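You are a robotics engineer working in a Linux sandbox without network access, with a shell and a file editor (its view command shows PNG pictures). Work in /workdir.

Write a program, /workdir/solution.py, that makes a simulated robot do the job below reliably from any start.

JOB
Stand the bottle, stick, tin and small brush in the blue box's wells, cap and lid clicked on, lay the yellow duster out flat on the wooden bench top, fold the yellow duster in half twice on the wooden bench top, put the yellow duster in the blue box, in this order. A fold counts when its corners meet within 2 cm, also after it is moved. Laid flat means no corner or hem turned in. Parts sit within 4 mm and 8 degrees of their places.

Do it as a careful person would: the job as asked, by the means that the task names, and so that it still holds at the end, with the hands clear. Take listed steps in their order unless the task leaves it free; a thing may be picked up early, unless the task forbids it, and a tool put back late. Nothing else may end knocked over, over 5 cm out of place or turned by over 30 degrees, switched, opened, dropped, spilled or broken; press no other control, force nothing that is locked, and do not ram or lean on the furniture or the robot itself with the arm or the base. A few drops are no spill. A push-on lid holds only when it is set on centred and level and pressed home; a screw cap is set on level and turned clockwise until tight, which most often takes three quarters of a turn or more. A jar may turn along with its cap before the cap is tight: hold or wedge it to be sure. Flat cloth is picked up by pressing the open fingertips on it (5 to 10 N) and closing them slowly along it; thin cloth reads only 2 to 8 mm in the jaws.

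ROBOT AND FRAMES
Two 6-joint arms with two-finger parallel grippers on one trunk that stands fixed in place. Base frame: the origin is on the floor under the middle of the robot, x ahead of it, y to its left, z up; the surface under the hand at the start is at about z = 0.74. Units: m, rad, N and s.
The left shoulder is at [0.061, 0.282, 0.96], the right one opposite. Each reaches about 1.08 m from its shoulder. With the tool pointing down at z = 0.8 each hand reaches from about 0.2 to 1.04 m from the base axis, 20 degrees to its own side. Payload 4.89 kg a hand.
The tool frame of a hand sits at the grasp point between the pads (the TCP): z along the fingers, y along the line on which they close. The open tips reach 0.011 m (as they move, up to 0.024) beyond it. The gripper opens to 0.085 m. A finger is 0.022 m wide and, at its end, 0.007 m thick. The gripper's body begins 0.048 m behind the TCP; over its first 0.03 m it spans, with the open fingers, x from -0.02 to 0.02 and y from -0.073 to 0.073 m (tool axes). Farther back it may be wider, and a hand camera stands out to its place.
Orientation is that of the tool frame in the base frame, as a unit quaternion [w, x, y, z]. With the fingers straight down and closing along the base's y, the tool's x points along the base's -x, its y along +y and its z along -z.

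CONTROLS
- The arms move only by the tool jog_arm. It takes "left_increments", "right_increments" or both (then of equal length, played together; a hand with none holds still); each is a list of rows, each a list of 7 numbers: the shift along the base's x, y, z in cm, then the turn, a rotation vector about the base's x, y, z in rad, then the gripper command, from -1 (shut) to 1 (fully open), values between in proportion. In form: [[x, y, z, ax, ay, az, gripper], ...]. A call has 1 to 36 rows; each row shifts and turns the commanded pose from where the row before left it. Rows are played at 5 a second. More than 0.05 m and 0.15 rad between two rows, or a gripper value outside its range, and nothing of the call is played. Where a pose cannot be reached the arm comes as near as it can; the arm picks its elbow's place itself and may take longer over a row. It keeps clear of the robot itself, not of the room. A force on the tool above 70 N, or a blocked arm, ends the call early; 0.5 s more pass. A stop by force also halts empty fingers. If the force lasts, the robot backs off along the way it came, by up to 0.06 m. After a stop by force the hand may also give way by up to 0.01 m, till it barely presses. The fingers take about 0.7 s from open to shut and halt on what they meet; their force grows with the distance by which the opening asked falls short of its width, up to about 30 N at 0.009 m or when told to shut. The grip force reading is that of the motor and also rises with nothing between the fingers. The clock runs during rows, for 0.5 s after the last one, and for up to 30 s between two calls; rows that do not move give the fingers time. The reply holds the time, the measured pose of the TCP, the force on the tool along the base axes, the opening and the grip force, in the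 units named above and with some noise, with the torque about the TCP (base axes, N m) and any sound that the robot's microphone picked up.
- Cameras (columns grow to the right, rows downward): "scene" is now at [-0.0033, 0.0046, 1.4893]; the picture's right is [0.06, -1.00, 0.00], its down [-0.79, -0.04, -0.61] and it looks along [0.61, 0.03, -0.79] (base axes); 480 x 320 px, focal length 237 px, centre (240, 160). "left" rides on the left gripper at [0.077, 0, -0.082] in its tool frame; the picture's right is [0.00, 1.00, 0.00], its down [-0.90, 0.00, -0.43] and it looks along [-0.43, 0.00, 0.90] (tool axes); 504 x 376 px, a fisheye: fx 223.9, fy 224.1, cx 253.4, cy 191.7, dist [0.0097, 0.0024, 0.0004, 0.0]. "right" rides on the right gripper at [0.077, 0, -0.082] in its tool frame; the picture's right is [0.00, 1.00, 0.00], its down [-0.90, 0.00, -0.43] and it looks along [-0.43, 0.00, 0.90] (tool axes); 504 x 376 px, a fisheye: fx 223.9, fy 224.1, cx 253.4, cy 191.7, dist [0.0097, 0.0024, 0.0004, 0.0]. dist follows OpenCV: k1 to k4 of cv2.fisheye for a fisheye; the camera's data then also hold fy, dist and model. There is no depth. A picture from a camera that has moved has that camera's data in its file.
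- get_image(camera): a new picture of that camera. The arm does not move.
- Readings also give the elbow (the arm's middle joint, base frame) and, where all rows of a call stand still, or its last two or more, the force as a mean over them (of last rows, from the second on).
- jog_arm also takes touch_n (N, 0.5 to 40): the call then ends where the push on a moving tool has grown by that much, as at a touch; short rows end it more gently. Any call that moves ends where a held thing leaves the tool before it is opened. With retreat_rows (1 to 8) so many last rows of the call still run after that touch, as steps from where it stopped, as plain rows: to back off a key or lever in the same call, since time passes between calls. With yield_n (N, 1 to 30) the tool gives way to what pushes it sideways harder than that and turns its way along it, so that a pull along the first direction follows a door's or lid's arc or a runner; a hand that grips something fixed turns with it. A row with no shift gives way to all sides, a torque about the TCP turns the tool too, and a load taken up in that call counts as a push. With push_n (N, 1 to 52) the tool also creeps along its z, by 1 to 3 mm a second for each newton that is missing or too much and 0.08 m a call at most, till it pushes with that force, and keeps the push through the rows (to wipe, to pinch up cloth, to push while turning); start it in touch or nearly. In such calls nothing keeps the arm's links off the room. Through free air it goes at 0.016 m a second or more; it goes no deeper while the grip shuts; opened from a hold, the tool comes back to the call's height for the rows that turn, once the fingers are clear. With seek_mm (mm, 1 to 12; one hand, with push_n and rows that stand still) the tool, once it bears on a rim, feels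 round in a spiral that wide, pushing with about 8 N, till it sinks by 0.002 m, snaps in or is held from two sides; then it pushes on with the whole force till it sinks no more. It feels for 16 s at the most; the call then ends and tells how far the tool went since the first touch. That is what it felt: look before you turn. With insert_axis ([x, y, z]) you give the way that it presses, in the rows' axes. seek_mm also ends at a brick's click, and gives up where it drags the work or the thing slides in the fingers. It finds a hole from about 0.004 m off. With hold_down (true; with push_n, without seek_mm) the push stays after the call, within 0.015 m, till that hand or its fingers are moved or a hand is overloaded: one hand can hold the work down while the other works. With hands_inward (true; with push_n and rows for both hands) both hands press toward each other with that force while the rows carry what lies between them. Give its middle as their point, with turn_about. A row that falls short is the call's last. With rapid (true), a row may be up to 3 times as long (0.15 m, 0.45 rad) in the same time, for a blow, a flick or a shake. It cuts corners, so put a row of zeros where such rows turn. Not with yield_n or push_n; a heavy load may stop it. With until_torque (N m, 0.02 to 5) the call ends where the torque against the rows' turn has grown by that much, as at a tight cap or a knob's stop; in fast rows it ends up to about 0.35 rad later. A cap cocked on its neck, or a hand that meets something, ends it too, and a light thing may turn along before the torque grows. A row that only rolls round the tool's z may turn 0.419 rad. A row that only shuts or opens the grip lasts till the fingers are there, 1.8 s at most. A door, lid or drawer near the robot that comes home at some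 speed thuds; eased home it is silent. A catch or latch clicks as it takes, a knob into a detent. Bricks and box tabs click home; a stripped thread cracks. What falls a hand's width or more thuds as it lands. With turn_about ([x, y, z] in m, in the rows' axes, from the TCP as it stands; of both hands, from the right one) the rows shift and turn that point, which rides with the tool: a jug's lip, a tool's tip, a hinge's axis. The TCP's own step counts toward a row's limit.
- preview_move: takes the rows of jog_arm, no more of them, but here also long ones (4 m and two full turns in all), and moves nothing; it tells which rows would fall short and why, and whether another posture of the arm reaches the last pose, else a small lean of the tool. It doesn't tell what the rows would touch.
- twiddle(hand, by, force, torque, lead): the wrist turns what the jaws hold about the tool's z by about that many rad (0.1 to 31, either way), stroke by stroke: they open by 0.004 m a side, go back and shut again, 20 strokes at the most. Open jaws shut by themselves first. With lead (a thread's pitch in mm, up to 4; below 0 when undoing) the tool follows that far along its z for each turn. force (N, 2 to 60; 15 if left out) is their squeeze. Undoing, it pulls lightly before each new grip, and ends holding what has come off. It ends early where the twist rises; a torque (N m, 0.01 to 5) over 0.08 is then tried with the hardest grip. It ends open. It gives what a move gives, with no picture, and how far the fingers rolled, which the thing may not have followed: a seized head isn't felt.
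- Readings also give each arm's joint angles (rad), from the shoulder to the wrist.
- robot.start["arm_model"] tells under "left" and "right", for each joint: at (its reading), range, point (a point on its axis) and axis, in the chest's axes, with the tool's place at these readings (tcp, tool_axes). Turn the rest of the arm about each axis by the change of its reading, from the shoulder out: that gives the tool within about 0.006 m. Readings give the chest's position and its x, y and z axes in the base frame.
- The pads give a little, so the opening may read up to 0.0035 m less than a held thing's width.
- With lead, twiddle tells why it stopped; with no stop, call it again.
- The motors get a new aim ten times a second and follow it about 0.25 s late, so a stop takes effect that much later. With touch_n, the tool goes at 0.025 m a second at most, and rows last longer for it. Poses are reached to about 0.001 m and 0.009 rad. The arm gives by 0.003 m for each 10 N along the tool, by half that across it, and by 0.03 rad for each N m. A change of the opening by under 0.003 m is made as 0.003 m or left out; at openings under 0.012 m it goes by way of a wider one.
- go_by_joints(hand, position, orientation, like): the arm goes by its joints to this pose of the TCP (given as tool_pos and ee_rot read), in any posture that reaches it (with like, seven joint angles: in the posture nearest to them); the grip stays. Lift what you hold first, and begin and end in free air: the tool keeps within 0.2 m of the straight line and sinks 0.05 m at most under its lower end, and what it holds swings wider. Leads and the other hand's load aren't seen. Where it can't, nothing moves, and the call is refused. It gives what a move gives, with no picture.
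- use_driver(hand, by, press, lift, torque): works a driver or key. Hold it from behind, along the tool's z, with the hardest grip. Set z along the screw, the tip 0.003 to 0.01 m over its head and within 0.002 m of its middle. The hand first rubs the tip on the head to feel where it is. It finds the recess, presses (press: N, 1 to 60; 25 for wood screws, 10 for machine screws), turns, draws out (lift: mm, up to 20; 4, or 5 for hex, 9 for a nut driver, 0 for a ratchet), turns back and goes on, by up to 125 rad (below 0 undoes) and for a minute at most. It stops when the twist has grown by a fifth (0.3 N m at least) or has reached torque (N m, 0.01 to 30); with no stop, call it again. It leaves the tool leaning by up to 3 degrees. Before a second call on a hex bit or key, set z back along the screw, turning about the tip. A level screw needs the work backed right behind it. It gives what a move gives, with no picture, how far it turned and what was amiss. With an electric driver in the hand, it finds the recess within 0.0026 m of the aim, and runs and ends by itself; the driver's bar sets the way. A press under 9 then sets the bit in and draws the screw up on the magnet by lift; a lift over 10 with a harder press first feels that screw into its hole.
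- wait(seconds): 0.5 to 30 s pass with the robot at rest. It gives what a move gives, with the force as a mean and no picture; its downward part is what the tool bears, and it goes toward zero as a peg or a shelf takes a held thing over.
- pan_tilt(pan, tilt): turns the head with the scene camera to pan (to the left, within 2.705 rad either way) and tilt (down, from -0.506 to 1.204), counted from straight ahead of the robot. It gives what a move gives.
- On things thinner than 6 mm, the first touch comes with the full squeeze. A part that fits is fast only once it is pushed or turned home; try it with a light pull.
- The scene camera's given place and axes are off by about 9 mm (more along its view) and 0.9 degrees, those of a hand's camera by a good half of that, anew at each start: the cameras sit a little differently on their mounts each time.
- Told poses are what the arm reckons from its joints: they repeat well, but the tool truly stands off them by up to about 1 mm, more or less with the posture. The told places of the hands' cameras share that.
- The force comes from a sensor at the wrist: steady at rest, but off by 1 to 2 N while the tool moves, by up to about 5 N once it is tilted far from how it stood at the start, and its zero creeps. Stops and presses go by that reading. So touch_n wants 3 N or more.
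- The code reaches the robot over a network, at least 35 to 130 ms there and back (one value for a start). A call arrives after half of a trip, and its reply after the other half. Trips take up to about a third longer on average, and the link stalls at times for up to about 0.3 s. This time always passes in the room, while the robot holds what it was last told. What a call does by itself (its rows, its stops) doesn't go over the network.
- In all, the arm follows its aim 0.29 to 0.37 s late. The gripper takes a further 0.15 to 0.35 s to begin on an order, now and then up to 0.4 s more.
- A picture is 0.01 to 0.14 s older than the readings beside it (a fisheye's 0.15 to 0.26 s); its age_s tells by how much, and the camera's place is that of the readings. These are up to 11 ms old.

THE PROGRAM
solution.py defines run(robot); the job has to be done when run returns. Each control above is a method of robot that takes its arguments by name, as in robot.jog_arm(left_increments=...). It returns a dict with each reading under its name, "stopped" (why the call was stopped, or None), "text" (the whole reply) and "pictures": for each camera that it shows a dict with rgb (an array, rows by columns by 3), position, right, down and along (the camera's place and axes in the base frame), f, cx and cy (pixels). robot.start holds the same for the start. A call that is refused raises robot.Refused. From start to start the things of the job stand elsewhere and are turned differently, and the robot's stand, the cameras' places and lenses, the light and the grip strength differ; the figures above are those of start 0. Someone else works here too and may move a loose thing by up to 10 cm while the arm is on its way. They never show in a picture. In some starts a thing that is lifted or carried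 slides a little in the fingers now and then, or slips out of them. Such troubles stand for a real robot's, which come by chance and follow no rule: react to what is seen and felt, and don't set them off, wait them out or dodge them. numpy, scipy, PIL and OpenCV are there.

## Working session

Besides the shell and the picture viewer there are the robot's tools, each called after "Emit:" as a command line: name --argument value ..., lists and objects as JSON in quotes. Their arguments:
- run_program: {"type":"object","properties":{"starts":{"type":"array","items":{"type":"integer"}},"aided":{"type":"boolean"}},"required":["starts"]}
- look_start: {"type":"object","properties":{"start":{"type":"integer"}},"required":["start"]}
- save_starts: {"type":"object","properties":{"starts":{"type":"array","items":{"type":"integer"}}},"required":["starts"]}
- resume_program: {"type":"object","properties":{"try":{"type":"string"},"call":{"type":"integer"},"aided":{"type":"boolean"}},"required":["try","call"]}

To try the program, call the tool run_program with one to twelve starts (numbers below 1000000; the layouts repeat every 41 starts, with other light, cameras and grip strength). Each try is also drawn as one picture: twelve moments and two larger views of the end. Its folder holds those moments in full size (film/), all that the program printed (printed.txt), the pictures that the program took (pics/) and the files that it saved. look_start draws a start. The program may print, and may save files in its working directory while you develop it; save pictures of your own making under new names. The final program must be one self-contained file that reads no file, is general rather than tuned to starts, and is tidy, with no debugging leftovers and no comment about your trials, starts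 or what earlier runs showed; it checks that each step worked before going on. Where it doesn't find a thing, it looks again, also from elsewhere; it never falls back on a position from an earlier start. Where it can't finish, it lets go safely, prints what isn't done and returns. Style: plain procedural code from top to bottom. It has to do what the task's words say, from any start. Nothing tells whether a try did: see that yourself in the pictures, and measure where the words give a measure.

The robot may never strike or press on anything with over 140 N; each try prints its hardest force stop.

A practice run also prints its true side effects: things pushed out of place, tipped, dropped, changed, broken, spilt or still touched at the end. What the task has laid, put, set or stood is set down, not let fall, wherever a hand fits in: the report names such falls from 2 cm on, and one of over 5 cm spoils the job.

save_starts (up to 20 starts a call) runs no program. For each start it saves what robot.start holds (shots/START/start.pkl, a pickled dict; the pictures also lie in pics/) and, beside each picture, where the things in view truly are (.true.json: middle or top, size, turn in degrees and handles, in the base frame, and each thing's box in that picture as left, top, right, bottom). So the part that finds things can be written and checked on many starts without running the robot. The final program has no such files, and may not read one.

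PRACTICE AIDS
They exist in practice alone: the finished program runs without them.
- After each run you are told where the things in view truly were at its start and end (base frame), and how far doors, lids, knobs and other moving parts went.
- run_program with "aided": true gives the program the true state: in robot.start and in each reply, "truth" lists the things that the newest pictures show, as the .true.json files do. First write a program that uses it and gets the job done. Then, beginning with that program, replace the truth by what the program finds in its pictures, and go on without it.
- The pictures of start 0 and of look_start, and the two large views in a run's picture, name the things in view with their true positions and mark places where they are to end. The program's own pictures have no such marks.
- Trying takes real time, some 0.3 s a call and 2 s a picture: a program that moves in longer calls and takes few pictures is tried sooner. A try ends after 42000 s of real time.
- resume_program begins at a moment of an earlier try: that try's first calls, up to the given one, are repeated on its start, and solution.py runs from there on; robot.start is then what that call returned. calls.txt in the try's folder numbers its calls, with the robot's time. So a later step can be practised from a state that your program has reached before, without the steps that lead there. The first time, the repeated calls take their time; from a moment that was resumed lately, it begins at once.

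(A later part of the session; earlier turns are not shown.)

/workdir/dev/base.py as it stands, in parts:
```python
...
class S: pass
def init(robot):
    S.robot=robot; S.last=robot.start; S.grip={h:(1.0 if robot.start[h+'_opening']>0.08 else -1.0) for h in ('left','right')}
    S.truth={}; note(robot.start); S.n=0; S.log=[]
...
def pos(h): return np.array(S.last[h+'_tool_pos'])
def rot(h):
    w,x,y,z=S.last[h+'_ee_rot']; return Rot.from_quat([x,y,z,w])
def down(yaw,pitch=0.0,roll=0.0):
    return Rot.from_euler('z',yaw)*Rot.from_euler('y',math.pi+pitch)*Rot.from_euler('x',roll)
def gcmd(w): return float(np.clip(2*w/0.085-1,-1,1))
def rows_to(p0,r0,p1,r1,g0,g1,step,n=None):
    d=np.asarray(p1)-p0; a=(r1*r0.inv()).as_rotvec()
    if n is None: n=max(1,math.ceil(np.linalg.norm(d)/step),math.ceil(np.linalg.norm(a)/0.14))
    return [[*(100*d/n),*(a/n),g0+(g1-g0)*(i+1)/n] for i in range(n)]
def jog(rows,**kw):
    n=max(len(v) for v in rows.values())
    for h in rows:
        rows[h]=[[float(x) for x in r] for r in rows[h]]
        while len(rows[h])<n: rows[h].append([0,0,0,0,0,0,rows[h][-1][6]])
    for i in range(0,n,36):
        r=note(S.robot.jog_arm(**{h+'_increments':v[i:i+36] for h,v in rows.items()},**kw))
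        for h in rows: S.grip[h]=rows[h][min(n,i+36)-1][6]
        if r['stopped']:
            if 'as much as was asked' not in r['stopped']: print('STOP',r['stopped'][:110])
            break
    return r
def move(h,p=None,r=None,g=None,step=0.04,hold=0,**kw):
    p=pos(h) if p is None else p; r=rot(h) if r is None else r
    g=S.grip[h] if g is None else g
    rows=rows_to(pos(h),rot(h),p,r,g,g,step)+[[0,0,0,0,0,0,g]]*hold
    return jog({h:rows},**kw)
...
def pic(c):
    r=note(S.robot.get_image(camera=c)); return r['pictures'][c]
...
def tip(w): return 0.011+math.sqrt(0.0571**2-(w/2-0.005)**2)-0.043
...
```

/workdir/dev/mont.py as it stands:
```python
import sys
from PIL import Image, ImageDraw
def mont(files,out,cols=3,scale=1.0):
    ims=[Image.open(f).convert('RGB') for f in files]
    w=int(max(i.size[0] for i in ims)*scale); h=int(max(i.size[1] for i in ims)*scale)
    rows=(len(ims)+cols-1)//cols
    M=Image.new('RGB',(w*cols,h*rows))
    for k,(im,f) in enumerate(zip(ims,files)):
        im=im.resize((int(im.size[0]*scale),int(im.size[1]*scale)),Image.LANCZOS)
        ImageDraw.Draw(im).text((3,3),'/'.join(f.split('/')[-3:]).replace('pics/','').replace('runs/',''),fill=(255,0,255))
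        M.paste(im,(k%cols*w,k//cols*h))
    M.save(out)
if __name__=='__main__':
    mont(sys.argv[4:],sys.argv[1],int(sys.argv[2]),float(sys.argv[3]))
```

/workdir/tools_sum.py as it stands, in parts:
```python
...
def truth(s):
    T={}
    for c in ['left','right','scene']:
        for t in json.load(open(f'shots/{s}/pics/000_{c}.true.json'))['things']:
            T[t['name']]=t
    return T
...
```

```bash
cd /workdir; tail -3 runs/008_start13/calls.txt; tail -2 runs/008_start40/calls.txt
cd dev; cat >> base.py <<'E'
def bench():
    b=S.truth['wooden bench top']; S.a=math.radians(b['yaw']); S.c=np.array(b['top'])*[1,1,0]
    S.u=np.array([math.cos(S.a),math.sin(S.a),0]); S.v=np.array([-S.u[1],S.u[0],0])
def B(u,v,z): return S.c+u*S.u+v*S.v+[0,0,z]
def Bi(p): d=np.array(p)-S.c; return np.array([d@S.u,d@S.v,d[2]])
def corners(): return np.array(S.truth['yellow duster']['own_corners'])
def cl(tag=''):
    d=S.truth['yellow duster']; print(tag,' | '.join('%.3f %.3f %.3f'%tuple(Bi(c)) for c in d['own_corners']),'open',d['lies_open'],'top',d['top_z'])
def sh(h,tag=''):
    r=S.last; print(tag,'t=%.0f'%r['time_s'],h,np.round(Bi(pos(h)),4),'F',r[h+'_ft_force'],'op',r[h+'_opening'],'gf',r[h+'_finger_force'])
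def pinch(h,p,R,w=0.04,force=7,n=8):
    g=gcmd(w)
    move(h,np.r_[p[:2],0.82],R,g); move(h,np.r_[p[:2],0.74+tip(w)+0.012],R,g)
    jog({h:[[0,0,-0.4,0,0,0,g]]*5},touch_n=4); sh(h,'touch')
    jog({h:[[0,0,0,0,0,0,g]]*2+[[0,0,0,0,0,0,g+(-1-g)*(i+1)/n] for i in range(n)]+[[0,0,0,0,0,0,-1]]*2},push_n=force); sh(h,'pinched')
E
python3 - <<'E'
s=open('base.py').read()
s=s.replace("if r['stopped']: print('STOP',r['stopped']); break","if r['stopped']:\n            if 'as much as was asked' not in r['stopped']: print('STOP',r['stopped'][:110])\n            break")
open('base.py','w').write(s)
E
cat > c1.py <<'E'
def run(robot):
    init(robot); pic('scene'); bench(); cl('start')
    h='left'; c=corners()[1]
    move(h,B(-0.55,0.10,0.86),down(S.a),1); pic(h)
    move(h,B(-0.60,0.10,0.86),down(S.a+1.57),1); pic(h)
    p=c-0.012*S.v
    pinch(h,p,down(S.a+math.pi/2),0.05); pic(h); cl('pinched')
    move(h,np.r_[p[:2],0.85],step=0.02); pic(h); cl('low'); sh(h)
    move(h,B(-0.58,0.03,1.22),step=0.03,hold=3); pic(h); cl('hang'); sh(h)
    move('right',B(-0.55,-0.25,1.0),down(S.a+math.pi/2,pitch=-1.0)); pic('right'); pic('scene'); cl('hang')
    move('right',np.array([0.45,-0.45,1.0]),down(0))
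    move(h,B(-0.68,-0.03,1.15),step=0.03,hold=2)
    move(h,B(-0.50,0.13,0.85),step=0.02); pic('scene');cl('mid')
    move(h,B(-0.43,0.20,0.775),step=0.02,hold=1); cl('laid')
    move(h,g=0,hold=2); move(h,B(-0.45,0.18,0.86)); move(h,B(-0.52,0.06,0.95),down(S.a),1); pic(h); cl('end')
E
cat base.py c1.py > ../solution.py
```

```text
108 146.5 s jog_arm
109 146.6 s get_image
110 149.6 s jog_arm
111 148.1 s get_image
112 150.6 s jog_arm
```

Emit:
resume_program --try "runs/008_start13" --call 110 --aided true

```text
start 13: the program ran to its end; ended at 191 s after 26 calls; force stops 0; side effects: none; picture: runs/009_start13/film.png
truly, at the start (base frame, m): cleaner bottle middle [0.48, 0.116, 0.79], turned -97.0 degrees; filler stick middle [0.649, -0.08, 0.769], turned 32.0 degrees; wax tin middle [0.769, 0.101, 0.759], turned 51.0 degrees; seam brush middle [0.683, -0.026, 0.757], turned 1.0 degrees; bottle cap middle [0.552, 0.162, 0.753], turned -112.0 degrees; tin lid middle [0.771, -0.266, 0.745], turned -127.0 degrees; yellow duster middle [0.631, 0.104, 0.757], its own corners [[0.654, 0.16, 0.75], [0.726, 0.146, 0.744], [0.559, 0.045, 0.741], [0.534, 0.107, 0.741]], 26% lying open; wooden bench top top [1.029, -0.343, 0.74], turned -45.0 degrees; blue box top [0.436, -0.082, 0.744], turned -45.0 degrees; green tray middle [0.601, -0.361, 0.752], turned -45.0 degrees; care kit box middle [0.463, -0.11, 0.756], turned -45.0 degrees
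truly, at the end (base frame, m): cleaner bottle middle [0.601, -0.133, 0.804], turned -7.0 degrees; filler stick middle [0.564, -0.169, 0.783], turned 123.0 degrees; wax tin middle [0.526, -0.208, 0.773], turned 52.0 degrees; seam brush middle [0.483, -0.251, 0.771], turned -45.0 degrees; bottle cap middle [0.601, -0.133, 0.846], turned -24.0 degrees; tin lid middle [0.526, -0.208, 0.79], turned -32.0 degrees; yellow duster middle [0.69, 0.111, 0.755], its own corners [[0.69, 0.07, 0.756], [0.879, 0.087, 0.741], [0.648, 0.082, 0.755], [0.527, 0.154, 0.741]], 35% lying open; wooden bench top top [1.029, -0.343, 0.74], turned -45.0 degrees; blue box top [0.436, -0.082, 0.744], turned -45.0 degrees; green tray middle [0.601, -0.361, 0.752], turned -45.0 degrees; care kit box middle [0.463, -0.11, 0.756], turned -45.0 degrees
start -0.621 0.091 0.750 | -0.560 0.132 0.744 | -0.607 -0.058 0.741 | -0.668 -0.032 0.741 open 0.26 top 0.801
touch t=160 left [-0.5598  0.1197  0.7622] F [-0.4, 0.1, 1.7] op 0.05 gf 0.6
pinched t=165 left [-0.5602  0.1201  0.7655] F [-2.0, 0.8, 6.7] op 0.0021 gf 43.6
pinched -0.612 0.093 0.746 | -0.560 0.127 0.744 | -0.607 -0.058 0.741 | -0.668 -0.032 0.741 open 0.26 top 0.802
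low -0.612 0.093 0.750 | -0.560 0.126 0.826 | -0.607 -0.058 0.741 | -0.668 -0.032 0.740 open 0.26 top 0.857
 t=166 left [-0.5601  0.1193  0.8466] F [0.1, -0.3, -0.2] op 0.0021 gf 44.0
hang -0.591 -0.013 0.965 | -0.580 0.037 1.199 | -0.580 -0.018 0.967 | -0.640 -0.006 0.852 open 0.14 top 1.23
 t=170 left [-0.5799  0.0299  1.2196] F [-0.5, -0.2, -0.6] op 0.0021 gf 44.0
hang -0.589 -0.012 0.965 | -0.580 0.037 1.199 | -0.578 -0.017 0.967 | -0.636 -0.001 0.851 open 0.14 top 1.229
mid -0.583 0.030 0.760 | -0.499 0.137 0.829 | -0.587 0.028 0.741 | -0.711 -0.034 0.741 open 0.26 top 0.86
laid -0.531 0.053 0.756 | -0.430 0.206 0.753 | -0.569 0.033 0.754 | -0.707 -0.004 0.741 open 0.33 top 0.805
end -0.532 0.052 0.756 | -0.410 0.198 0.741 | -0.570 0.031 0.755 | -0.706 -0.004 0.741 open 0.35 top 0.798
```

```bash
cd /workdir; R=$(ls -d runs/* | tail -1); echo $R; python3 dev/mont.py /tmp/a.png 4 0.95 $(ls $R/pics/*.png | tail -n 11)
```

```text
runs/009_start13
```

View /tmp/a.png

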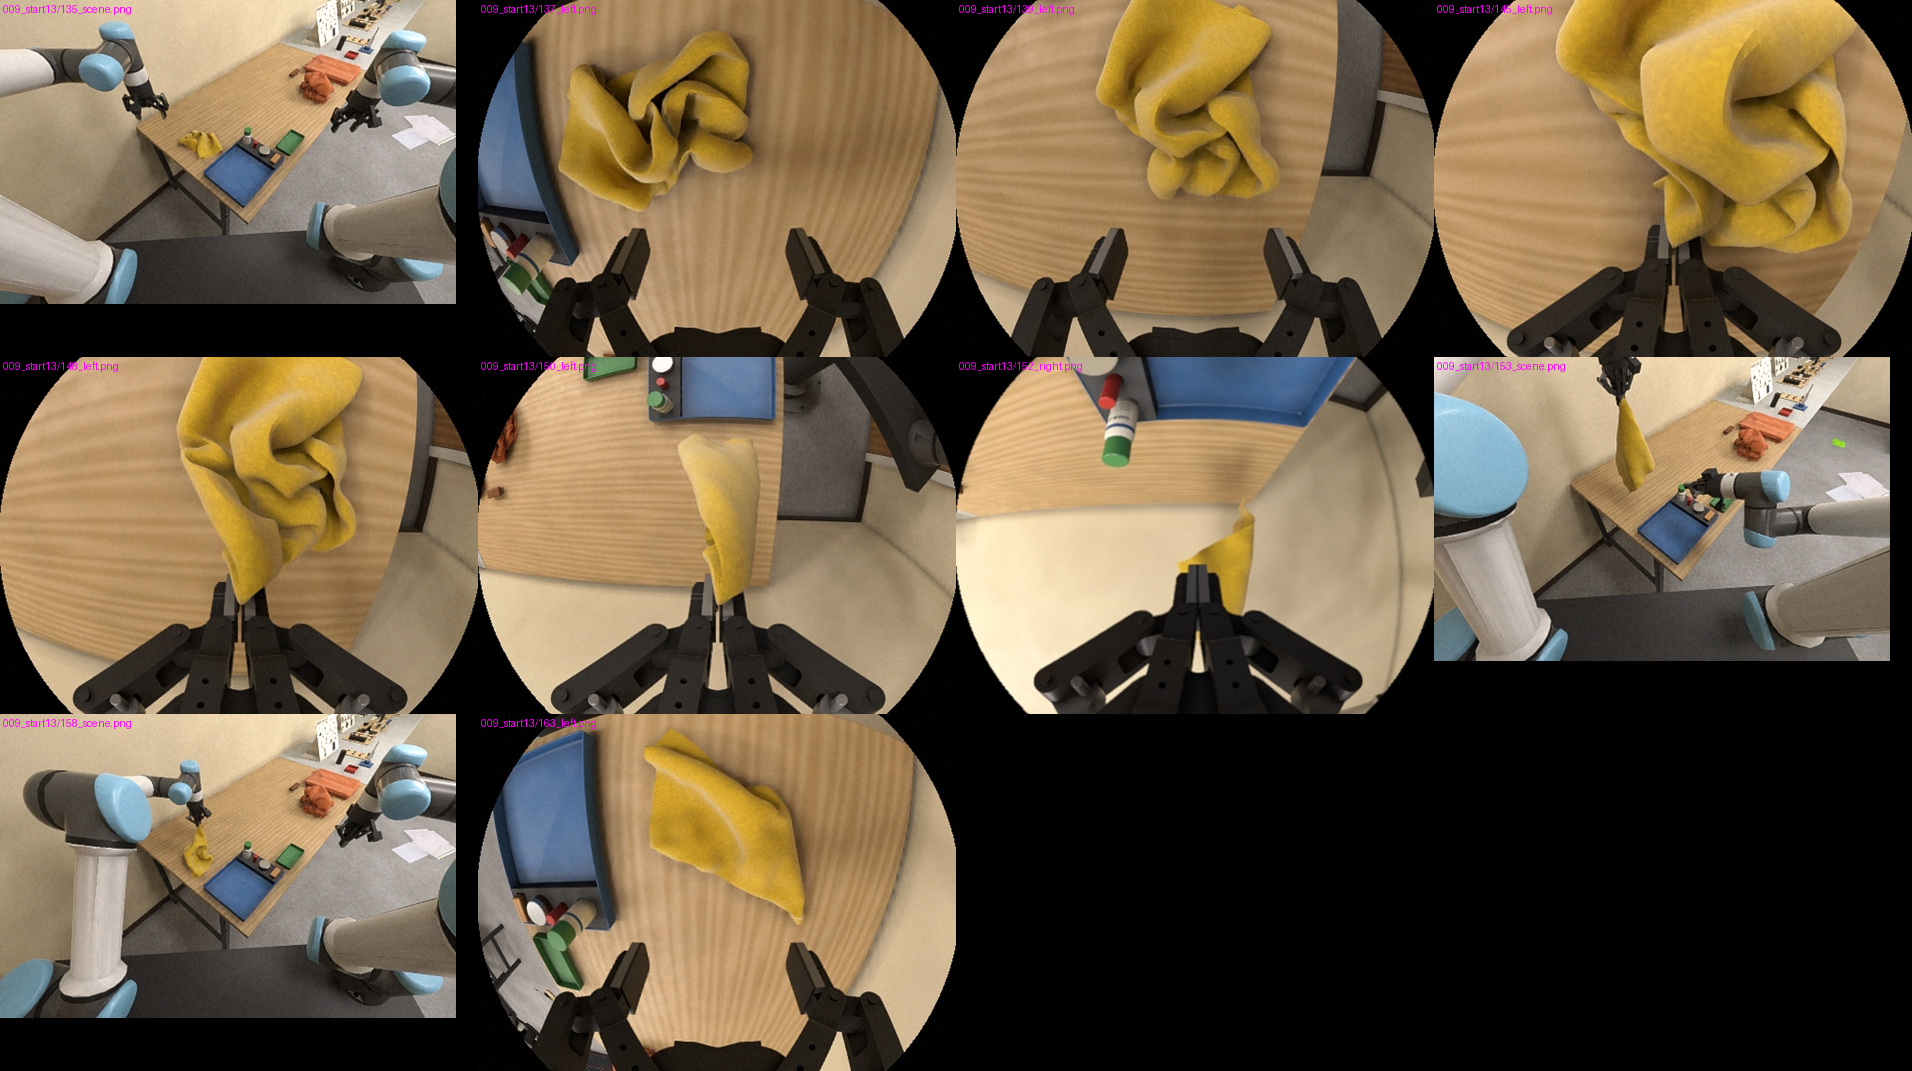

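```bash
cd /workdir/dev
cat >> base.py <<'E'
def dn(yaw,pitch=0.0): return down(S.a+yaw,pitch)
def dirb(a): return math.cos(a)*S.u+math.sin(a)*S.v
def ang(d): return math.atan2(d@S.v,d@S.u)
def path2(pts,step=0.02,hold=0):
    rows={h:[] for h in pts[0]}; cur={h:(pos(h),rot(h)) for h in rows}
    for T in pts:
        T={h:(t[0],t[1] if t[1] is not None else cur[h][1]) for h,t in T.items()}
        n=max(len(rows_to(*cur[h],*T[h],0,0,step)) for h in T)
        for h in T: rows[h]+=rows_to(*cur[h],*T[h],S.grip[h],S.grip[h],step,n); cur[h]=T[h]
    for h in rows: rows[h]+=[[0,0,0,0,0,0,S.grip[h]]]*hold
    return jog(rows)
def grip2(hs,g,n=3): return jog({h:[[0,0,0,0,0,0,S.grip[h]+(g-S.grip[h])*(i+1)/n] for i in range(n)]+[[0,0,0,0,0,0,g]] for h in hs})
E
cat > c2.py <<'E'
def run(robot):
    init(robot); pic('scene'); bench(); cl('start')
    L,R='left','right'; c=corners()[1]
    p=c-0.015*S.v
    pinch(L,p,dn(0),0.04); cl('pinched')
    path2([{L:(B(-0.56,0.08,0.95),None)},{L:(B(-0.47,-0.03,1.15),dn(0.8,-0.3))}],0.035,hold=3); sh(L); pic('scene'); cl('hang')
    path2([{L:(B(-0.52,0.02,1.05),None)},{L:(B(-0.66,0.16,0.86),None)},{L:(B(-0.72,0.22,0.80),dn(0.8))}],0.025,hold=1); 
    move(R,B(-0.5,-0.03,0.93),dn(0.8),gcmd(0.085)); pic(R); pic('scene'); cl('kite')
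    C=corners()[3]; d=ang(pos(L)-C)
    side=-1
    E=C+0.065*dirb(d+side*0.55)
    pinch(R,E,dn(d+side*0.78),0.03); pic(R)
    a=ang(pos(R)-pos(L)); D=np.linalg.norm((pos(R)-pos(L))[:2]); print('dist',D)
    D=0.275
    e=dirb(-0.7); n=dirb(-0.7+1.571)
    A0=B(-0.78,0.05,1.02)
    path2([{L:(pos(L)+[0,0,0.2],None),R:(pos(R)+[0,0,0.24],None)},{L:(A0,None),R:(A0+D*e,None)}],0.03,hold=2); pic('scene'); cl('hang2'); sh(L); sh(R)
    pts=[]
    for s,z in [(0.03,0.95),(0.12,0.84),(0.22,0.785)]:
        A=A0+s*n; A[2]=z; pts.append({L:(A,None),R:(A+D*e,None)})
    path2(pts,0.025,hold=1); cl('swept'); sh(L); sh(R)
    grip2([R],gcmd(0.04)); move(R,pos(R)+[0,0,0.08]); move(R,B(-0.56,0.0,0.93),dn(0.8),1); pic(R); pic('scene'); cl('free')
E
cat base.py c2.py > ../solution.py
```

```text
(no output)
```

Emit:
resume_program --try "runs/008_start13" --call 110 --aided true

```text
start 13: the program ran to its end; ended at 195 s after 24 calls; force stops 0; side effects: duster is still touched; picture: runs/010_start13/film.png
truly, at the start (base frame, m): cleaner bottle middle [0.48, 0.116, 0.79], turned -97.0 degrees; filler stick middle [0.649, -0.08, 0.769], turned 32.0 degrees; wax tin middle [0.769, 0.101, 0.759], turned 51.0 degrees; seam brush middle [0.683, -0.026, 0.757], turned 1.0 degrees; bottle cap middle [0.552, 0.162, 0.753], turned -112.0 degrees; tin lid middle [0.771, -0.266, 0.745], turned -127.0 degrees; yellow duster middle [0.631, 0.104, 0.757], its own corners [[0.654, 0.16, 0.75], [0.726, 0.146, 0.744], [0.559, 0.045, 0.741], [0.534, 0.107, 0.741]], 26% lying open; wooden bench top top [1.029, -0.343, 0.74], turned -45.0 degrees; blue box top [0.436, -0.082, 0.744], turned -45.0 degrees; green tray middle [0.601, -0.361, 0.752], turned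 -45.0 degrees; care kit box middle [0.463, -0.11, 0.756], turned -45.0 degrees
truly, at the end (base frame, m): cleaner bottle middle [0.601, -0.133, 0.804], turned -7.0 degrees; filler stick middle [0.564, -0.169, 0.783], turned 123.0 degrees; wax tin middle [0.526, -0.208, 0.773], turned 52.0 degrees; seam brush middle [0.483, -0.251, 0.771], turned -45.0 degrees; bottle cap middle [0.601, -0.133, 0.846], turned -24.0 degrees; tin lid middle [0.526, -0.208, 0.79], turned -32.0 degrees; yellow duster middle [0.692, 0.098, 0.749], its own corners [[0.569, 0.135, 0.741], [0.724, 0.263, 0.767], [0.62, 0.046, 0.741], [0.734, -0.09, 0.741]], 53% lying open; wooden bench top top [1.029, -0.343, 0.74], turned -45.0 degrees; blue box top [0.436, -0.082, 0.744], turned -45.0 degrees; care kit box middle [0.463, -0.11, 0.756], turned -45.0 degrees
start -0.621 0.091 0.750 | -0.560 0.132 0.744 | -0.607 -0.058 0.741 | -0.668 -0.032 0.741 open 0.26 top 0.801
touch t=154 left [-0.5602  0.1165  0.7648] F [-0.4, -0.2, 1.5] op 0.0399 gf 0.2
pinched t=159 left [-0.5602  0.1175  0.766 ] F [0.3, 1.3, 6.7] op 0.0018 gf 43.4
pinched -0.620 0.097 0.751 | -0.568 0.118 0.748 | -0.607 -0.058 0.741 | -0.668 -0.032 0.741 open 0.27 top 0.799
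 t=163 left [-0.4707 -0.0308  1.1468] F [-0.2, 0.9, 0.2] op 0.0018 gf 43.9
hang -0.446 -0.042 0.860 | -0.472 -0.033 1.127 | -0.492 0.034 0.855 | -0.484 -0.109 0.741 open 0.15 top 1.14
kite -0.557 0.098 0.757 | -0.725 0.215 0.781 | -0.533 0.165 0.741 | -0.501 -0.065 0.741 open 0.4 top 0.803
touch t=176 right [-5.071e-01 -6.000e-04  7.657e-01] F [0.1, 0.0, 2.1] op 0.0301 gf 0.1
pinched t=182 right [-5.064e-01  6.000e-04  7.660e-01] F [0.6, -0.7, 7.5] op 0.0021 gf 43.6
dist 0.3058236092913691
hang2 -0.674 -0.009 0.771 | -0.786 0.045 1.001 | -0.607 -0.072 0.829 | -0.548 -0.169 0.918 open 0.22 top 1.011
 t=186 left [-0.7799  0.0495  1.0195] F [-0.1, -0.3, 0.2] op 0.0018 gf 44.2
 t=186 right [-0.5706 -0.1286  1.0159] F [0.3, 0.0, 0.2] op 0.0018 gf 43.7
swept -0.663 0.013 0.741 | -0.644 0.213 0.767 | -0.564 -0.014 0.741 | -0.416 -0.035 0.741 open 0.5 top 0.777
 t=190 left [-0.6386  0.2184  0.7852] F [-0.4, 0.2, 0.0] op 0.0018 gf 44.0
 t=190 right [-0.4277  0.0408  0.7855] F [0.1, -0.2, 0.3] op 0.0018 gf 43.6
free -0.663 0.013 0.741 | -0.644 0.213 0.767 | -0.564 -0.014 0.741 | -0.387 -0.030 0.741 open 0.53 top 0.777
```

```bash
cd /workdir; R=$(ls -d runs/* | tail -1); echo $R; python3 dev/mont.py /tmp/a.png 4 0.9 $(ls $R/pics/*.png | tail -n 7)
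```

```text
runs/010_start13
```

View /tmp/a.png

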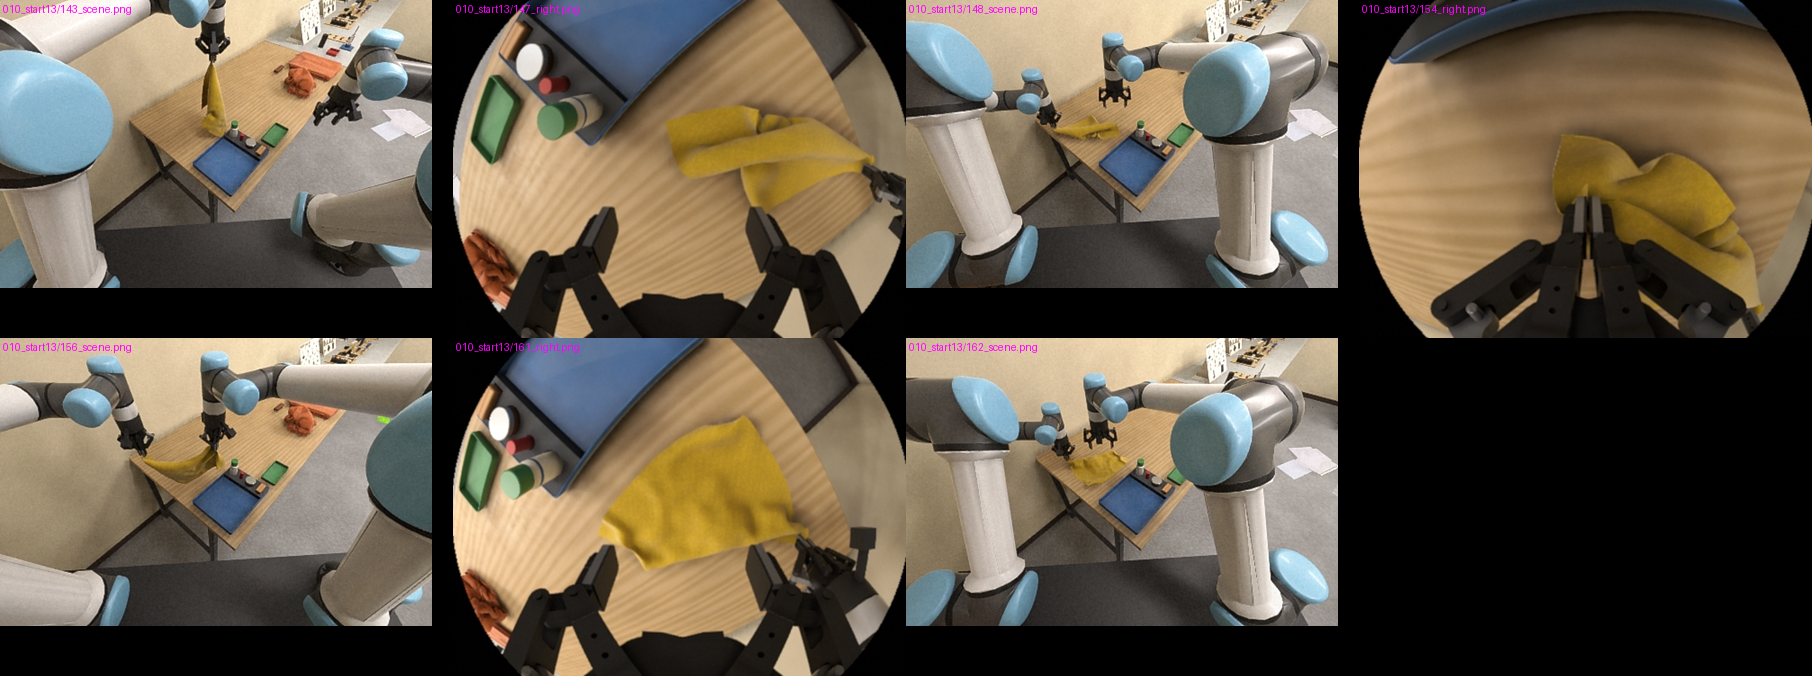

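```bash
cd /workdir/dev; tail -1 ../runs/010_start13/calls.txt; sed -i 's/^def sh(h,tag=.*/def sh(h,tag=""):\n    np.set_printoptions(suppress=True)/' base.py; cat > c3.py <<'E'
def run(robot):
    init(robot); pic('scene'); bench(); cl('start'); S.grip['right']=1
    L,R='left','right'; C=corners()
    D=C[0]; d=ang(C[1]-D)-math.pi/4
    pinch(R,D+0.028*dirb(d),dn(d+math.pi/2-0.785),0.03); pic(R); cl('D')
    print('dist',np.linalg.norm((pos(R)-pos(L))[:2]), 'yaws',ang(-rot(L).as_matrix()[:,0]),ang(-rot(R).as_matrix()[:,0]))
    W=0.235
    path2([{L:(pos(L)+[0,0,0.2],None),R:(pos(R)+[0,0,0.22],None)},{L:(B(-0.55,0.15,1.1),None),R:(B(-0.55,0.15-W,1.1),None)}],0.03,hold=2); pic('scene'); cl('hang'); sh(L); sh(R)
    W=0.245
    path2([{L:(B(-0.45,0.15,1.07),None),R:(B(-0.45,0.15-W,1.07),None)}],0.02,hold=2); cl('hang'); sh(L); sh(R)
    path2([{L:(B(u,0.15,z),None),R:(B(u,0.15-W,z),None)} for u,z in [(-0.47,1.0),(-0.60,0.85),(-0.70,0.785),(-0.72,0.772)]],0.025,hold=1); cl('laid'); sh(L); sh(R); pic('scene')
    grip2([L,R],gcmd(0.04)); cl('open')
    path2([{L:(pos(L)+[0,0,0.08],None),R:(pos(R)+[0,0,0.08],None)},{L:(B(-0.56,0.04,0.98),dn(0)),R:(B(-0.6,-0.3,1.0),dn(0.8))}],0.04); grip2([L,R],1); pic(L); pic('scene'); cl('flat')
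E
cat base.py c3.py > ../solution.py
```

```text
134 195.0 s get_image
```

Emit:
resume_program --try "runs/010_start13" --call 134 --aided true

```text
start 13: the program ran to its end; ended at 222 s after 16 calls; force stops 0; side effects: none; picture: runs/011_start13/film.png
truly, at the start (base frame, m): cleaner bottle middle [0.48, 0.116, 0.79], turned -97.0 degrees; filler stick middle [0.649, -0.08, 0.769], turned 32.0 degrees; wax tin middle [0.769, 0.101, 0.759], turned 51.0 degrees; seam brush middle [0.683, -0.026, 0.757], turned 1.0 degrees; bottle cap middle [0.552, 0.162, 0.753], turned -112.0 degrees; tin lid middle [0.771, -0.266, 0.745], turned -127.0 degrees; yellow duster middle [0.631, 0.104, 0.757], its own corners [[0.654, 0.16, 0.75], [0.726, 0.146, 0.744], [0.559, 0.045, 0.741], [0.534, 0.107, 0.741]], 26% lying open; wooden bench top top [1.029, -0.343, 0.74], turned -45.0 degrees; blue box top [0.436, -0.082, 0.744], turned -45.0 degrees; green tray middle [0.601, -0.361, 0.752], turned -45.0 degrees; care kit box middle [0.463, -0.11, 0.756], turned -45.0 degrees
truly, at the end (base frame, m): cleaner bottle middle [0.601, -0.133, 0.804], turned -7.0 degrees; filler stick middle [0.564, -0.169, 0.783], turned 123.0 degrees; wax tin middle [0.526, -0.208, 0.773], turned 52.0 degrees; seam brush middle [0.483, -0.251, 0.771], turned -45.0 degrees; bottle cap middle [0.601, -0.133, 0.846], turned -24.0 degrees; tin lid middle [0.526, -0.208, 0.79], turned -32.0 degrees; yellow duster middle [0.72, 0.144, 0.752], its own corners [[0.827, 0.159, 0.768], [0.602, 0.277, 0.741], [0.845, 0.125, 0.744], [0.706, 0.019, 0.741]], 35% lying open; wooden bench top top [1.029, -0.343, 0.74], turned -45.0 degrees; blue box top [0.436,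 -0.082, 0.744], turned -45.0 degrees; care kit box middle [0.463, -0.11, 0.756], turned -45.0 degrees; green tray middle [0.601, -0.361, 0.752], turned -45.0 degrees
start -0.663 0.013 0.741 | -0.644 0.213 0.767 | -0.564 -0.014 0.741 | -0.387 -0.030 0.741 open 0.53 top 0.777
touch t=200 right [-0.6418  0.031   0.7649] F [0.2, -0.3, 1.7] op 0.0297 gf 0.1
pinched t=203 right [-0.6413  0.0315  0.765 ] F [1.6, -1.1, 6.5] op 0.0 gf 34.8
D -0.665 0.014 0.741 | -0.644 0.213 0.767 | -0.564 -0.014 0.741 | -0.385 -0.029 0.741 open 0.53 top 0.777
dist 0.18662381948722406 yaws 0.7953860310266228 1.4795188095885146
hang -0.605 0.197 0.822 | -0.556 0.146 1.082 | -0.624 0.182 0.811 | -0.484 0.030 0.741 open 0.21 top 1.092
 t=207 left [-0.5506  0.1505  1.1   ] F [-0.2, 0.1, -0.6] op 0.0018 gf 44.1
 t=207 right [-0.5498 -0.0856  1.0962] F [0.2, 0.1, -0.3] op 0.0 gf 35.4
hang -0.441 0.196 0.793 | -0.455 0.145 1.052 | -0.431 0.216 0.771 | -0.484 0.029 0.741 open 0.15 top 1.062
 t=210 left [-0.449   0.1499  1.0702] F [-0.4, 0.0, -0.1] op 0.0018 gf 43.8
 t=210 right [-0.4497 -0.095   1.0702] F [0.4, -0.2, 0.0] op 0.0 gf 35.4
laid -0.498 0.212 0.768 | -0.726 0.145 0.754 | -0.461 0.201 0.744 | -0.484 0.028 0.741 open 0.33 top 0.798
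 t=214 left [-0.7201  0.1502  0.7718] F [0.0, -0.3, 0.5] op 0.0018 gf 44.1
 t=214 right [-0.7202 -0.0947  0.7713] F [0.1, -0.9, 0.4] op 0.0 gf 35.3
open -0.498 0.212 0.768 | -0.740 0.137 0.744 | -0.461 0.201 0.744 | -0.484 0.028 0.741 open 0.35 top 0.797
flat -0.498 0.212 0.768 | -0.740 0.136 0.741 | -0.461 0.201 0.744 | -0.484 0.028 0.741 open 0.35 top 0.797
```

```bash
cd /workdir; R=$(ls -d runs/* | tail -1); echo $R; tail -1 $R/calls.txt; python3 dev/mont.py /tmp/a.png 4 0.9 $(ls $R/pics/*.png | tail -n 5|head -4)
```

```text
runs/011_start13
150 222.0 s get_image
```

View /tmp/a.png

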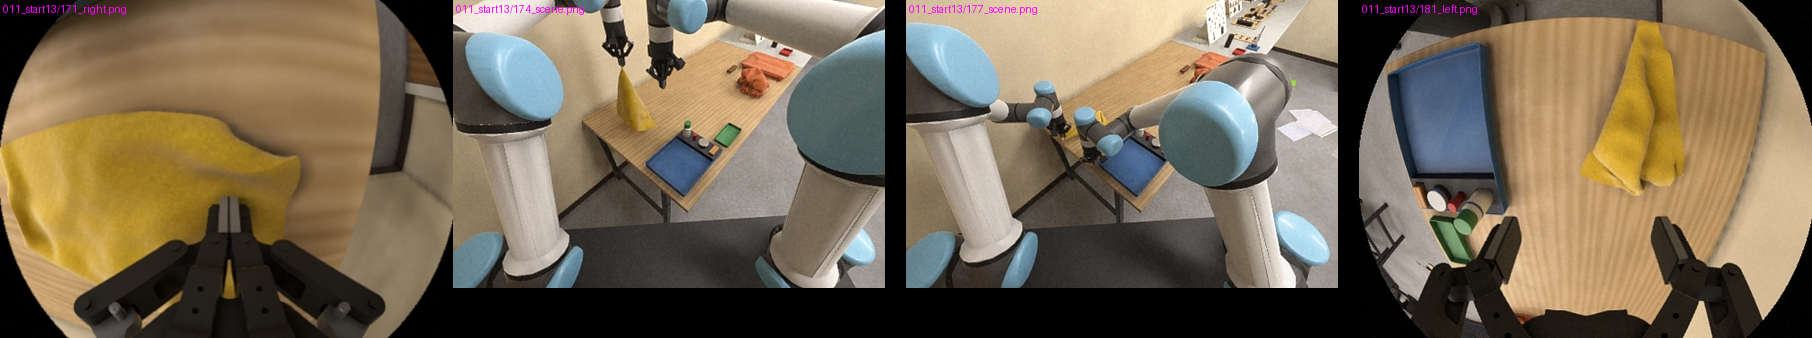

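```bash
cd /workdir/dev
cat > p1_motion.py <<'E'
"""Pack the care kit, lay the duster out flat, fold it twice and put it in the box."""
import math
from types import SimpleNamespace

import cv2
import numpy as np
from scipy.optimize import least_squares
from scipy.spatial.transform import Rotation

HANDS = ("left", "right")
SIDE = {"left": 1.0, "right": -1.0}
UP = np.array([0.0, 0.0, 1.0])
TABLE = 0.74
FULL_OPEN = 0.085
CAMERA_AT = np.array([0.077, 0.0, -0.082])
LONGEST_STRETCH = 0.808
NO_LEAN = np.zeros(2)

st = SimpleNamespace()


class Trouble(Exception):
    """A step that did not work."""


# ---------------------------------------------------------------- geometry

def wrap(angle, period=2 * math.pi):
    return (angle + period / 2) % period - period / 2


def heading(angle):
    return np.array([math.cos(angle), math.sin(angle), 0.0])


def bearing(vector):
    return math.atan2(vector[1], vector[0])


def at_height(point, z):
    return np.array([point[0], point[1], z])


def flat_distance(a, b):
    return math.hypot(a[0] - b[0], a[1] - b[1])


def attitude(yaw, lean=NO_LEAN):
    """Tool pointing down, camera on the side opposite to yaw, fingers then leant along lean."""
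    return (Rotation.from_rotvec([lean[1], -lean[0], 0.0])
            * Rotation.from_euler("yz", [math.pi, yaw]))


def yaw_and_lean(rotation):
    z = rotation.as_matrix()[:, 2]
    lean = z[:2] * math.atan2(math.hypot(z[0], z[1]), -z[2]) / max(math.hypot(z[0], z[1]), 1e-9)
    upright = Rotation.from_rotvec([-lean[1], lean[0], 0.0]) * rotation
    return bearing(-upright.as_matrix()[:, 0]), lean


def tip_length(opening):
    """How far the fingertips reach beyond the TCP at this opening."""
    return math.sqrt(0.0571 ** 2 - (opening / 2 - 0.005) ** 2) - 0.0328


def on_bench(u, v, z=TABLE):
    """A point u from the bench's near end and v from its front edge towards the wall."""
    return at_height(st.bench_corner + u * heading(st.bench_yaw) + v * heading(st.bench_yaw + math.pi / 2), z)


def bench_uv(points):
    offset = np.asarray(points)[..., :2] - st.bench_corner[:2]
    return np.stack([offset @ heading(st.bench_yaw)[:2], offset @ heading(st.bench_yaw + math.pi / 2)[:2]], -1)


# ---------------------------------------------------------------- the arms' shape and reach

def shoulder(hand):
    return np.array([0.06, 0.42 * SIDE[hand], 0.96])


def arm_heading(hand, wrist):
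    d = wrist - shoulder(hand)
    return bearing(d) + SIDE[hand] * math.asin(min(1.0, 0.133 / math.hypot(d[0], d[1])))


def arm_shape(hand, position, rotation):
    """Stretch of the arm, roll of its last joint and balls (x, y, z, radius) that cover its links."""
    axes = rotation.as_matrix()
    z = axes[:, 2]
    wrist = position - 0.242 * z
    angle = arm_heading(hand, wrist)
    ahead, across = heading(angle), heading(angle + math.pi / 2)
    outward = SIDE[hand] * across
    link = np.cross(z, across)
    link /= np.linalg.norm(link)
    inner = wrist - 0.1 * link
    r, h = (inner - shoulder(hand)) @ ahead, inner[2] - 0.96
    stretch = math.hypot(r, h)
    roll = math.atan2(np.cross(link, axes[:, 0]) @ z, -axes[:, 0] @ link)
    rise = math.atan2(h, r) + math.acos(min(1.0, (0.425 ** 2 + stretch ** 2 - 0.392 ** 2) / (0.85 * stretch)))
    elbow = shoulder(hand) + 0.425 * (math.cos(rise) * ahead + math.sin(rise) * UP)
    outer = inner + 0.127 * outward
    balls = [[*(elbow + (outer - elbow) * s), 0.05] for s in (0.25, 0.5, 0.75)]
    balls += [[*elbow, 0.075], [*(elbow - 0.138 * outward), 0.075], [*outer, 0.06],
              [*(inner + 0.06 * outward), 0.045], [*inner, 0.05], [*(inner - 0.02 * link), 0.05],
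              [*wrist, 0.05], [*(position - 0.17 * z), 0.042], [*(position - 0.11 * z), 0.042],
              [*(position + axes @ CAMERA_AT), 0.028]]
    return stretch, roll, np.array(balls)


def wall_gap(balls):
    return float(np.min(st.bench_width - bench_uv(balls)[:, 1] - balls[:, 3]))


def can_reach(hand, position, yaw, lean=NO_LEAN):
    stretch, roll, balls = arm_shape(hand, position, attitude(yaw, lean))
    return (0.2 < stretch < LONGEST_STRETCH and abs(roll) < 2.95 and wall_gap(balls) > 0.012
            and np.min(balls[:, 2] - balls[:, 3]) > TABLE + 0.008)


def least_lean(hand, position, yaw, lean=NO_LEAN, most=1.05):
    """The lean nearest to the wished one with which the hand gets there, or None."""
    out = heading(bearing(position - shoulder(hand)))[:2]
    to_wall = heading(st.bench_yaw + math.pi / 2)[:2]
    for amount in np.arange(0.0, most, 0.05):
        for way in (out, (out + to_wall) / np.linalg.norm(out + to_wall), to_wall):
            if can_reach(hand, position, yaw, lean + amount * way):
                return lean + amount * way
    return None


# ---------------------------------------------------------------- moving

def keep(reply):
    st.reply = reply
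    st.heard += [line for line in reply["text"].splitlines() if line.startswith("heard")]
    return reply


def tool_position(hand):
    return np.array(st.reply[hand + "_tool_pos"])


def tool_rotation(hand):
    w, x, y, z = st.reply[hand + "_ee_rot"]
    return Rotation.from_quat([x, y, z, w])


def tool_yaw(hand):
    return yaw_and_lean(tool_rotation(hand))[0]


def opening(hand):
    return st.reply[hand + "_opening"]


def grip_command(width):
    return float(np.clip(2 * width / FULL_OPEN - 1, -1, 1))


def still_rows(hand, count):
    return [[0.0] * 6 + [st.grip[hand]]] * count


def play(rows, **options):
    """Play rows for one or both hands, in calls of at most 36; returns why they stopped, or None."""
    for first in range(0, len(next(iter(rows.values()))), 36):
        part = {hand: [[float(x) for x in row] for row in rows[hand][first:first + 36]] for hand in rows}
        reply = keep(st.robot.jog_arm(**{hand + "_increments": part[hand] for hand in part}, **options))
        for hand in part:
            st.grip[hand] = part[hand][-1][6]
        if reply["stopped"]:
            return reply["stopped"]
    return None


def unwound(hand, position, yaw):
    """The yaw, counted so that the way to it does not cross the last joint's stop."""
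    middle = arm_heading(hand, position)
    return middle + wrap(yaw - middle)


def path_rows(paths, step):
    """Rows that lead the hands together through their lists of (position, yaw, lean)."""
    rows, now = {hand: [] for hand in paths}, {}
    for hand in paths:
        yaw, lean = yaw_and_lean(tool_rotation(hand))
        now[hand] = np.r_[tool_position(hand), unwound(hand, tool_position(hand), yaw), lean]
    for poses in zip(*paths.values()):
        goal = {hand: np.r_[p, unwound(hand, p, yaw), lean] for hand, (p, yaw, lean) in zip(paths, poses)}
        count = math.ceil(max(max(np.linalg.norm((goal[hand] - now[hand])[:3]) / step,
                                  np.linalg.norm((goal[hand] - now[hand])[3:]) / 0.14, 1) for hand in paths))
        for hand in paths:
            way = np.linspace(now[hand], goal[hand], count + 1)
            for a, b in zip(way, way[1:]):
                turn = attitude(b[3], b[4:]) * attitude(a[3], a[4:]).inv()
                rows[hand].append([*(100 * (b - a)[:3]), *turn.as_rotvec(), st.grip[hand]])
        now = goal
    return rows


def travel(paths, step=0.045, rest=0, **options):
    rows = path_rows(paths, step)
    return play({hand: rows[hand] + still_rows(hand, rest) for hand in rows}, **options)


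def pose(hand, position, yaw, lean=NO_LEAN):
    """A pose at this place that the hand can take, leaning no more than it must."""
    found = least_lean(hand, position, yaw, lean)
    if found is None:
        raise Trouble("the %s hand cannot reach %s" % (hand, np.round(position, 2)))
    return position, yaw, found


def shift(hand, by, step=0.045, rest=0, **options):
    return travel({hand: [(tool_position(hand) + by, *yaw_and_lean(tool_rotation(hand)))]}, step, rest, **options)


def set_jaws(hands, width, count=1):
    goal = grip_command(width)
    play({hand: [[0.0] * 6 + [g] for g in np.linspace(st.grip[hand], goal, count + 1)[1:]] for hand in hands})
E
cat > d1.py <<'E'

def run(robot):
    import pickle
    st.robot=robot; st.heard=[]; keep(robot.start); st.grip={h:1.0 for h in HANDS}
    T={t['name']:t for t in robot.start['truth']}
    b=T['wooden bench top']; st.bench_yaw=a=math.radians(b['yaw']); st.bench_width=0.78
    st.bench_corner=np.array(b['top'])-0.74*heading(a)-0.39*heading(a+math.pi/2)
    log=[]
    def pic(h,tag):
        r=robot.get_image(camera=h)
        for t in r['truth']: T[t['name']]=t
        log.append(dict(tag=tag,hand=h,pic=r['pictures'][h],pos=tool_position(h),rot=tool_rotation(h).as_matrix(),truth=dict(T),opening=opening(h)))
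    def go(h,p,yaw):
        try: q=pose(h,p,yaw)
        except Trouble as e: print(e); return False
        s=travel({h:[q]},rest=1)
        e=np.linalg.norm(tool_position(h)-p)
        if s or e>0.004: print('short',h,p,e,s)
        return True
    PARK={'left':np.array([0.45,0.36,1.02]),'right':np.array([0.45,-0.42,1.02])}
    wells=np.array(T['care kit box']['centre'])+0.113*heading(a)
    travel({h:[pose(h,PARK[h],0)] for h in HANDS})
    log.append(dict(tag='scene',pic=robot.get_image(camera='scene')['pictures']['scene'],truth=dict(T)))
    for h in ['right','left']:
        for u,v in ([(0.45,0.32)] if h=='right' else [(0.17,0.52),(0.36,0.55)]):
            go(h,on_bench(u,v,1.02),a); pic(h,'survey')
        m=arm_heading(h,wells)
        for dy,z,off in [(-1.4,0.87,0.0),(-0.7,0.87,0.06),(0,0.96,0.0),(0.7,0.87,0.0),(1.4,0.87,0.06)]:
            go(h,at_height(wells+off*heading(m+dy),z),m+dy); pic(h,'cal')
        for n in ['cleaner bottle','filler stick','wax tin','seam brush','bottle cap','tin lid']:
            c=np.array(T[n]['centre'])
            if (flat_distance(c,shoulder('left'))<flat_distance(c,shoulder('right'))+0.03)!=(h=='left'): continue
            m=arm_heading(h,c)
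            if go(h,at_height(c,0.875),m): pic(h,n)
        travel({h:[pose(h,PARK[h],0)]})
    pickle.dump(log,open('log.pkl','wb'))
E
cat p1_motion.py d1.py > ../solution.py; python3 - <<'E'
exec(open('/workdir/dev/p1_motion.py').read())
for h,p,y in [('left',[0.6006,-0.1337,0.7807],0.785),('right',[0.5993,-0.2457,0.8695],-0.785)]:
    s,r,b=arm_shape(h,np.array(p),attitude(y)); print(s,r,b[3:5],attitude(y).as_quat(),yaw_and_lean(attitude(y,np.array([.3,.1]))),attitude(0,np.array([.3,0])).as_matrix()[:,2])
E
```

```text
0.6652885553954848 1.4096414953155907 [[0.32689004 0.22758844 1.22902137 0.075     ]
 [0.24618675 0.11564659 1.22902137 0.075     ]] [-3.82499497e-01  9.23955699e-01  2.34213393e-17  5.65759695e-17] (0.7850000000000004, array([0.3, 0.1])) [ 0.29552021  0.         -0.95533649]
0.4757100282681073 -0.8607268564818125 [[ 0.20639909 -0.40889242  1.35883446  0.075     ]
 [ 0.19595877 -0.27128791  1.35883446  0.075     ]] [ 3.82499497e-01  9.23955699e-01 -2.34213393e-17  5.65759695e-17] (-0.7850000000000003, array([0.3, 0.1])) [ 0.29552021  0.         -0.95533649]
```

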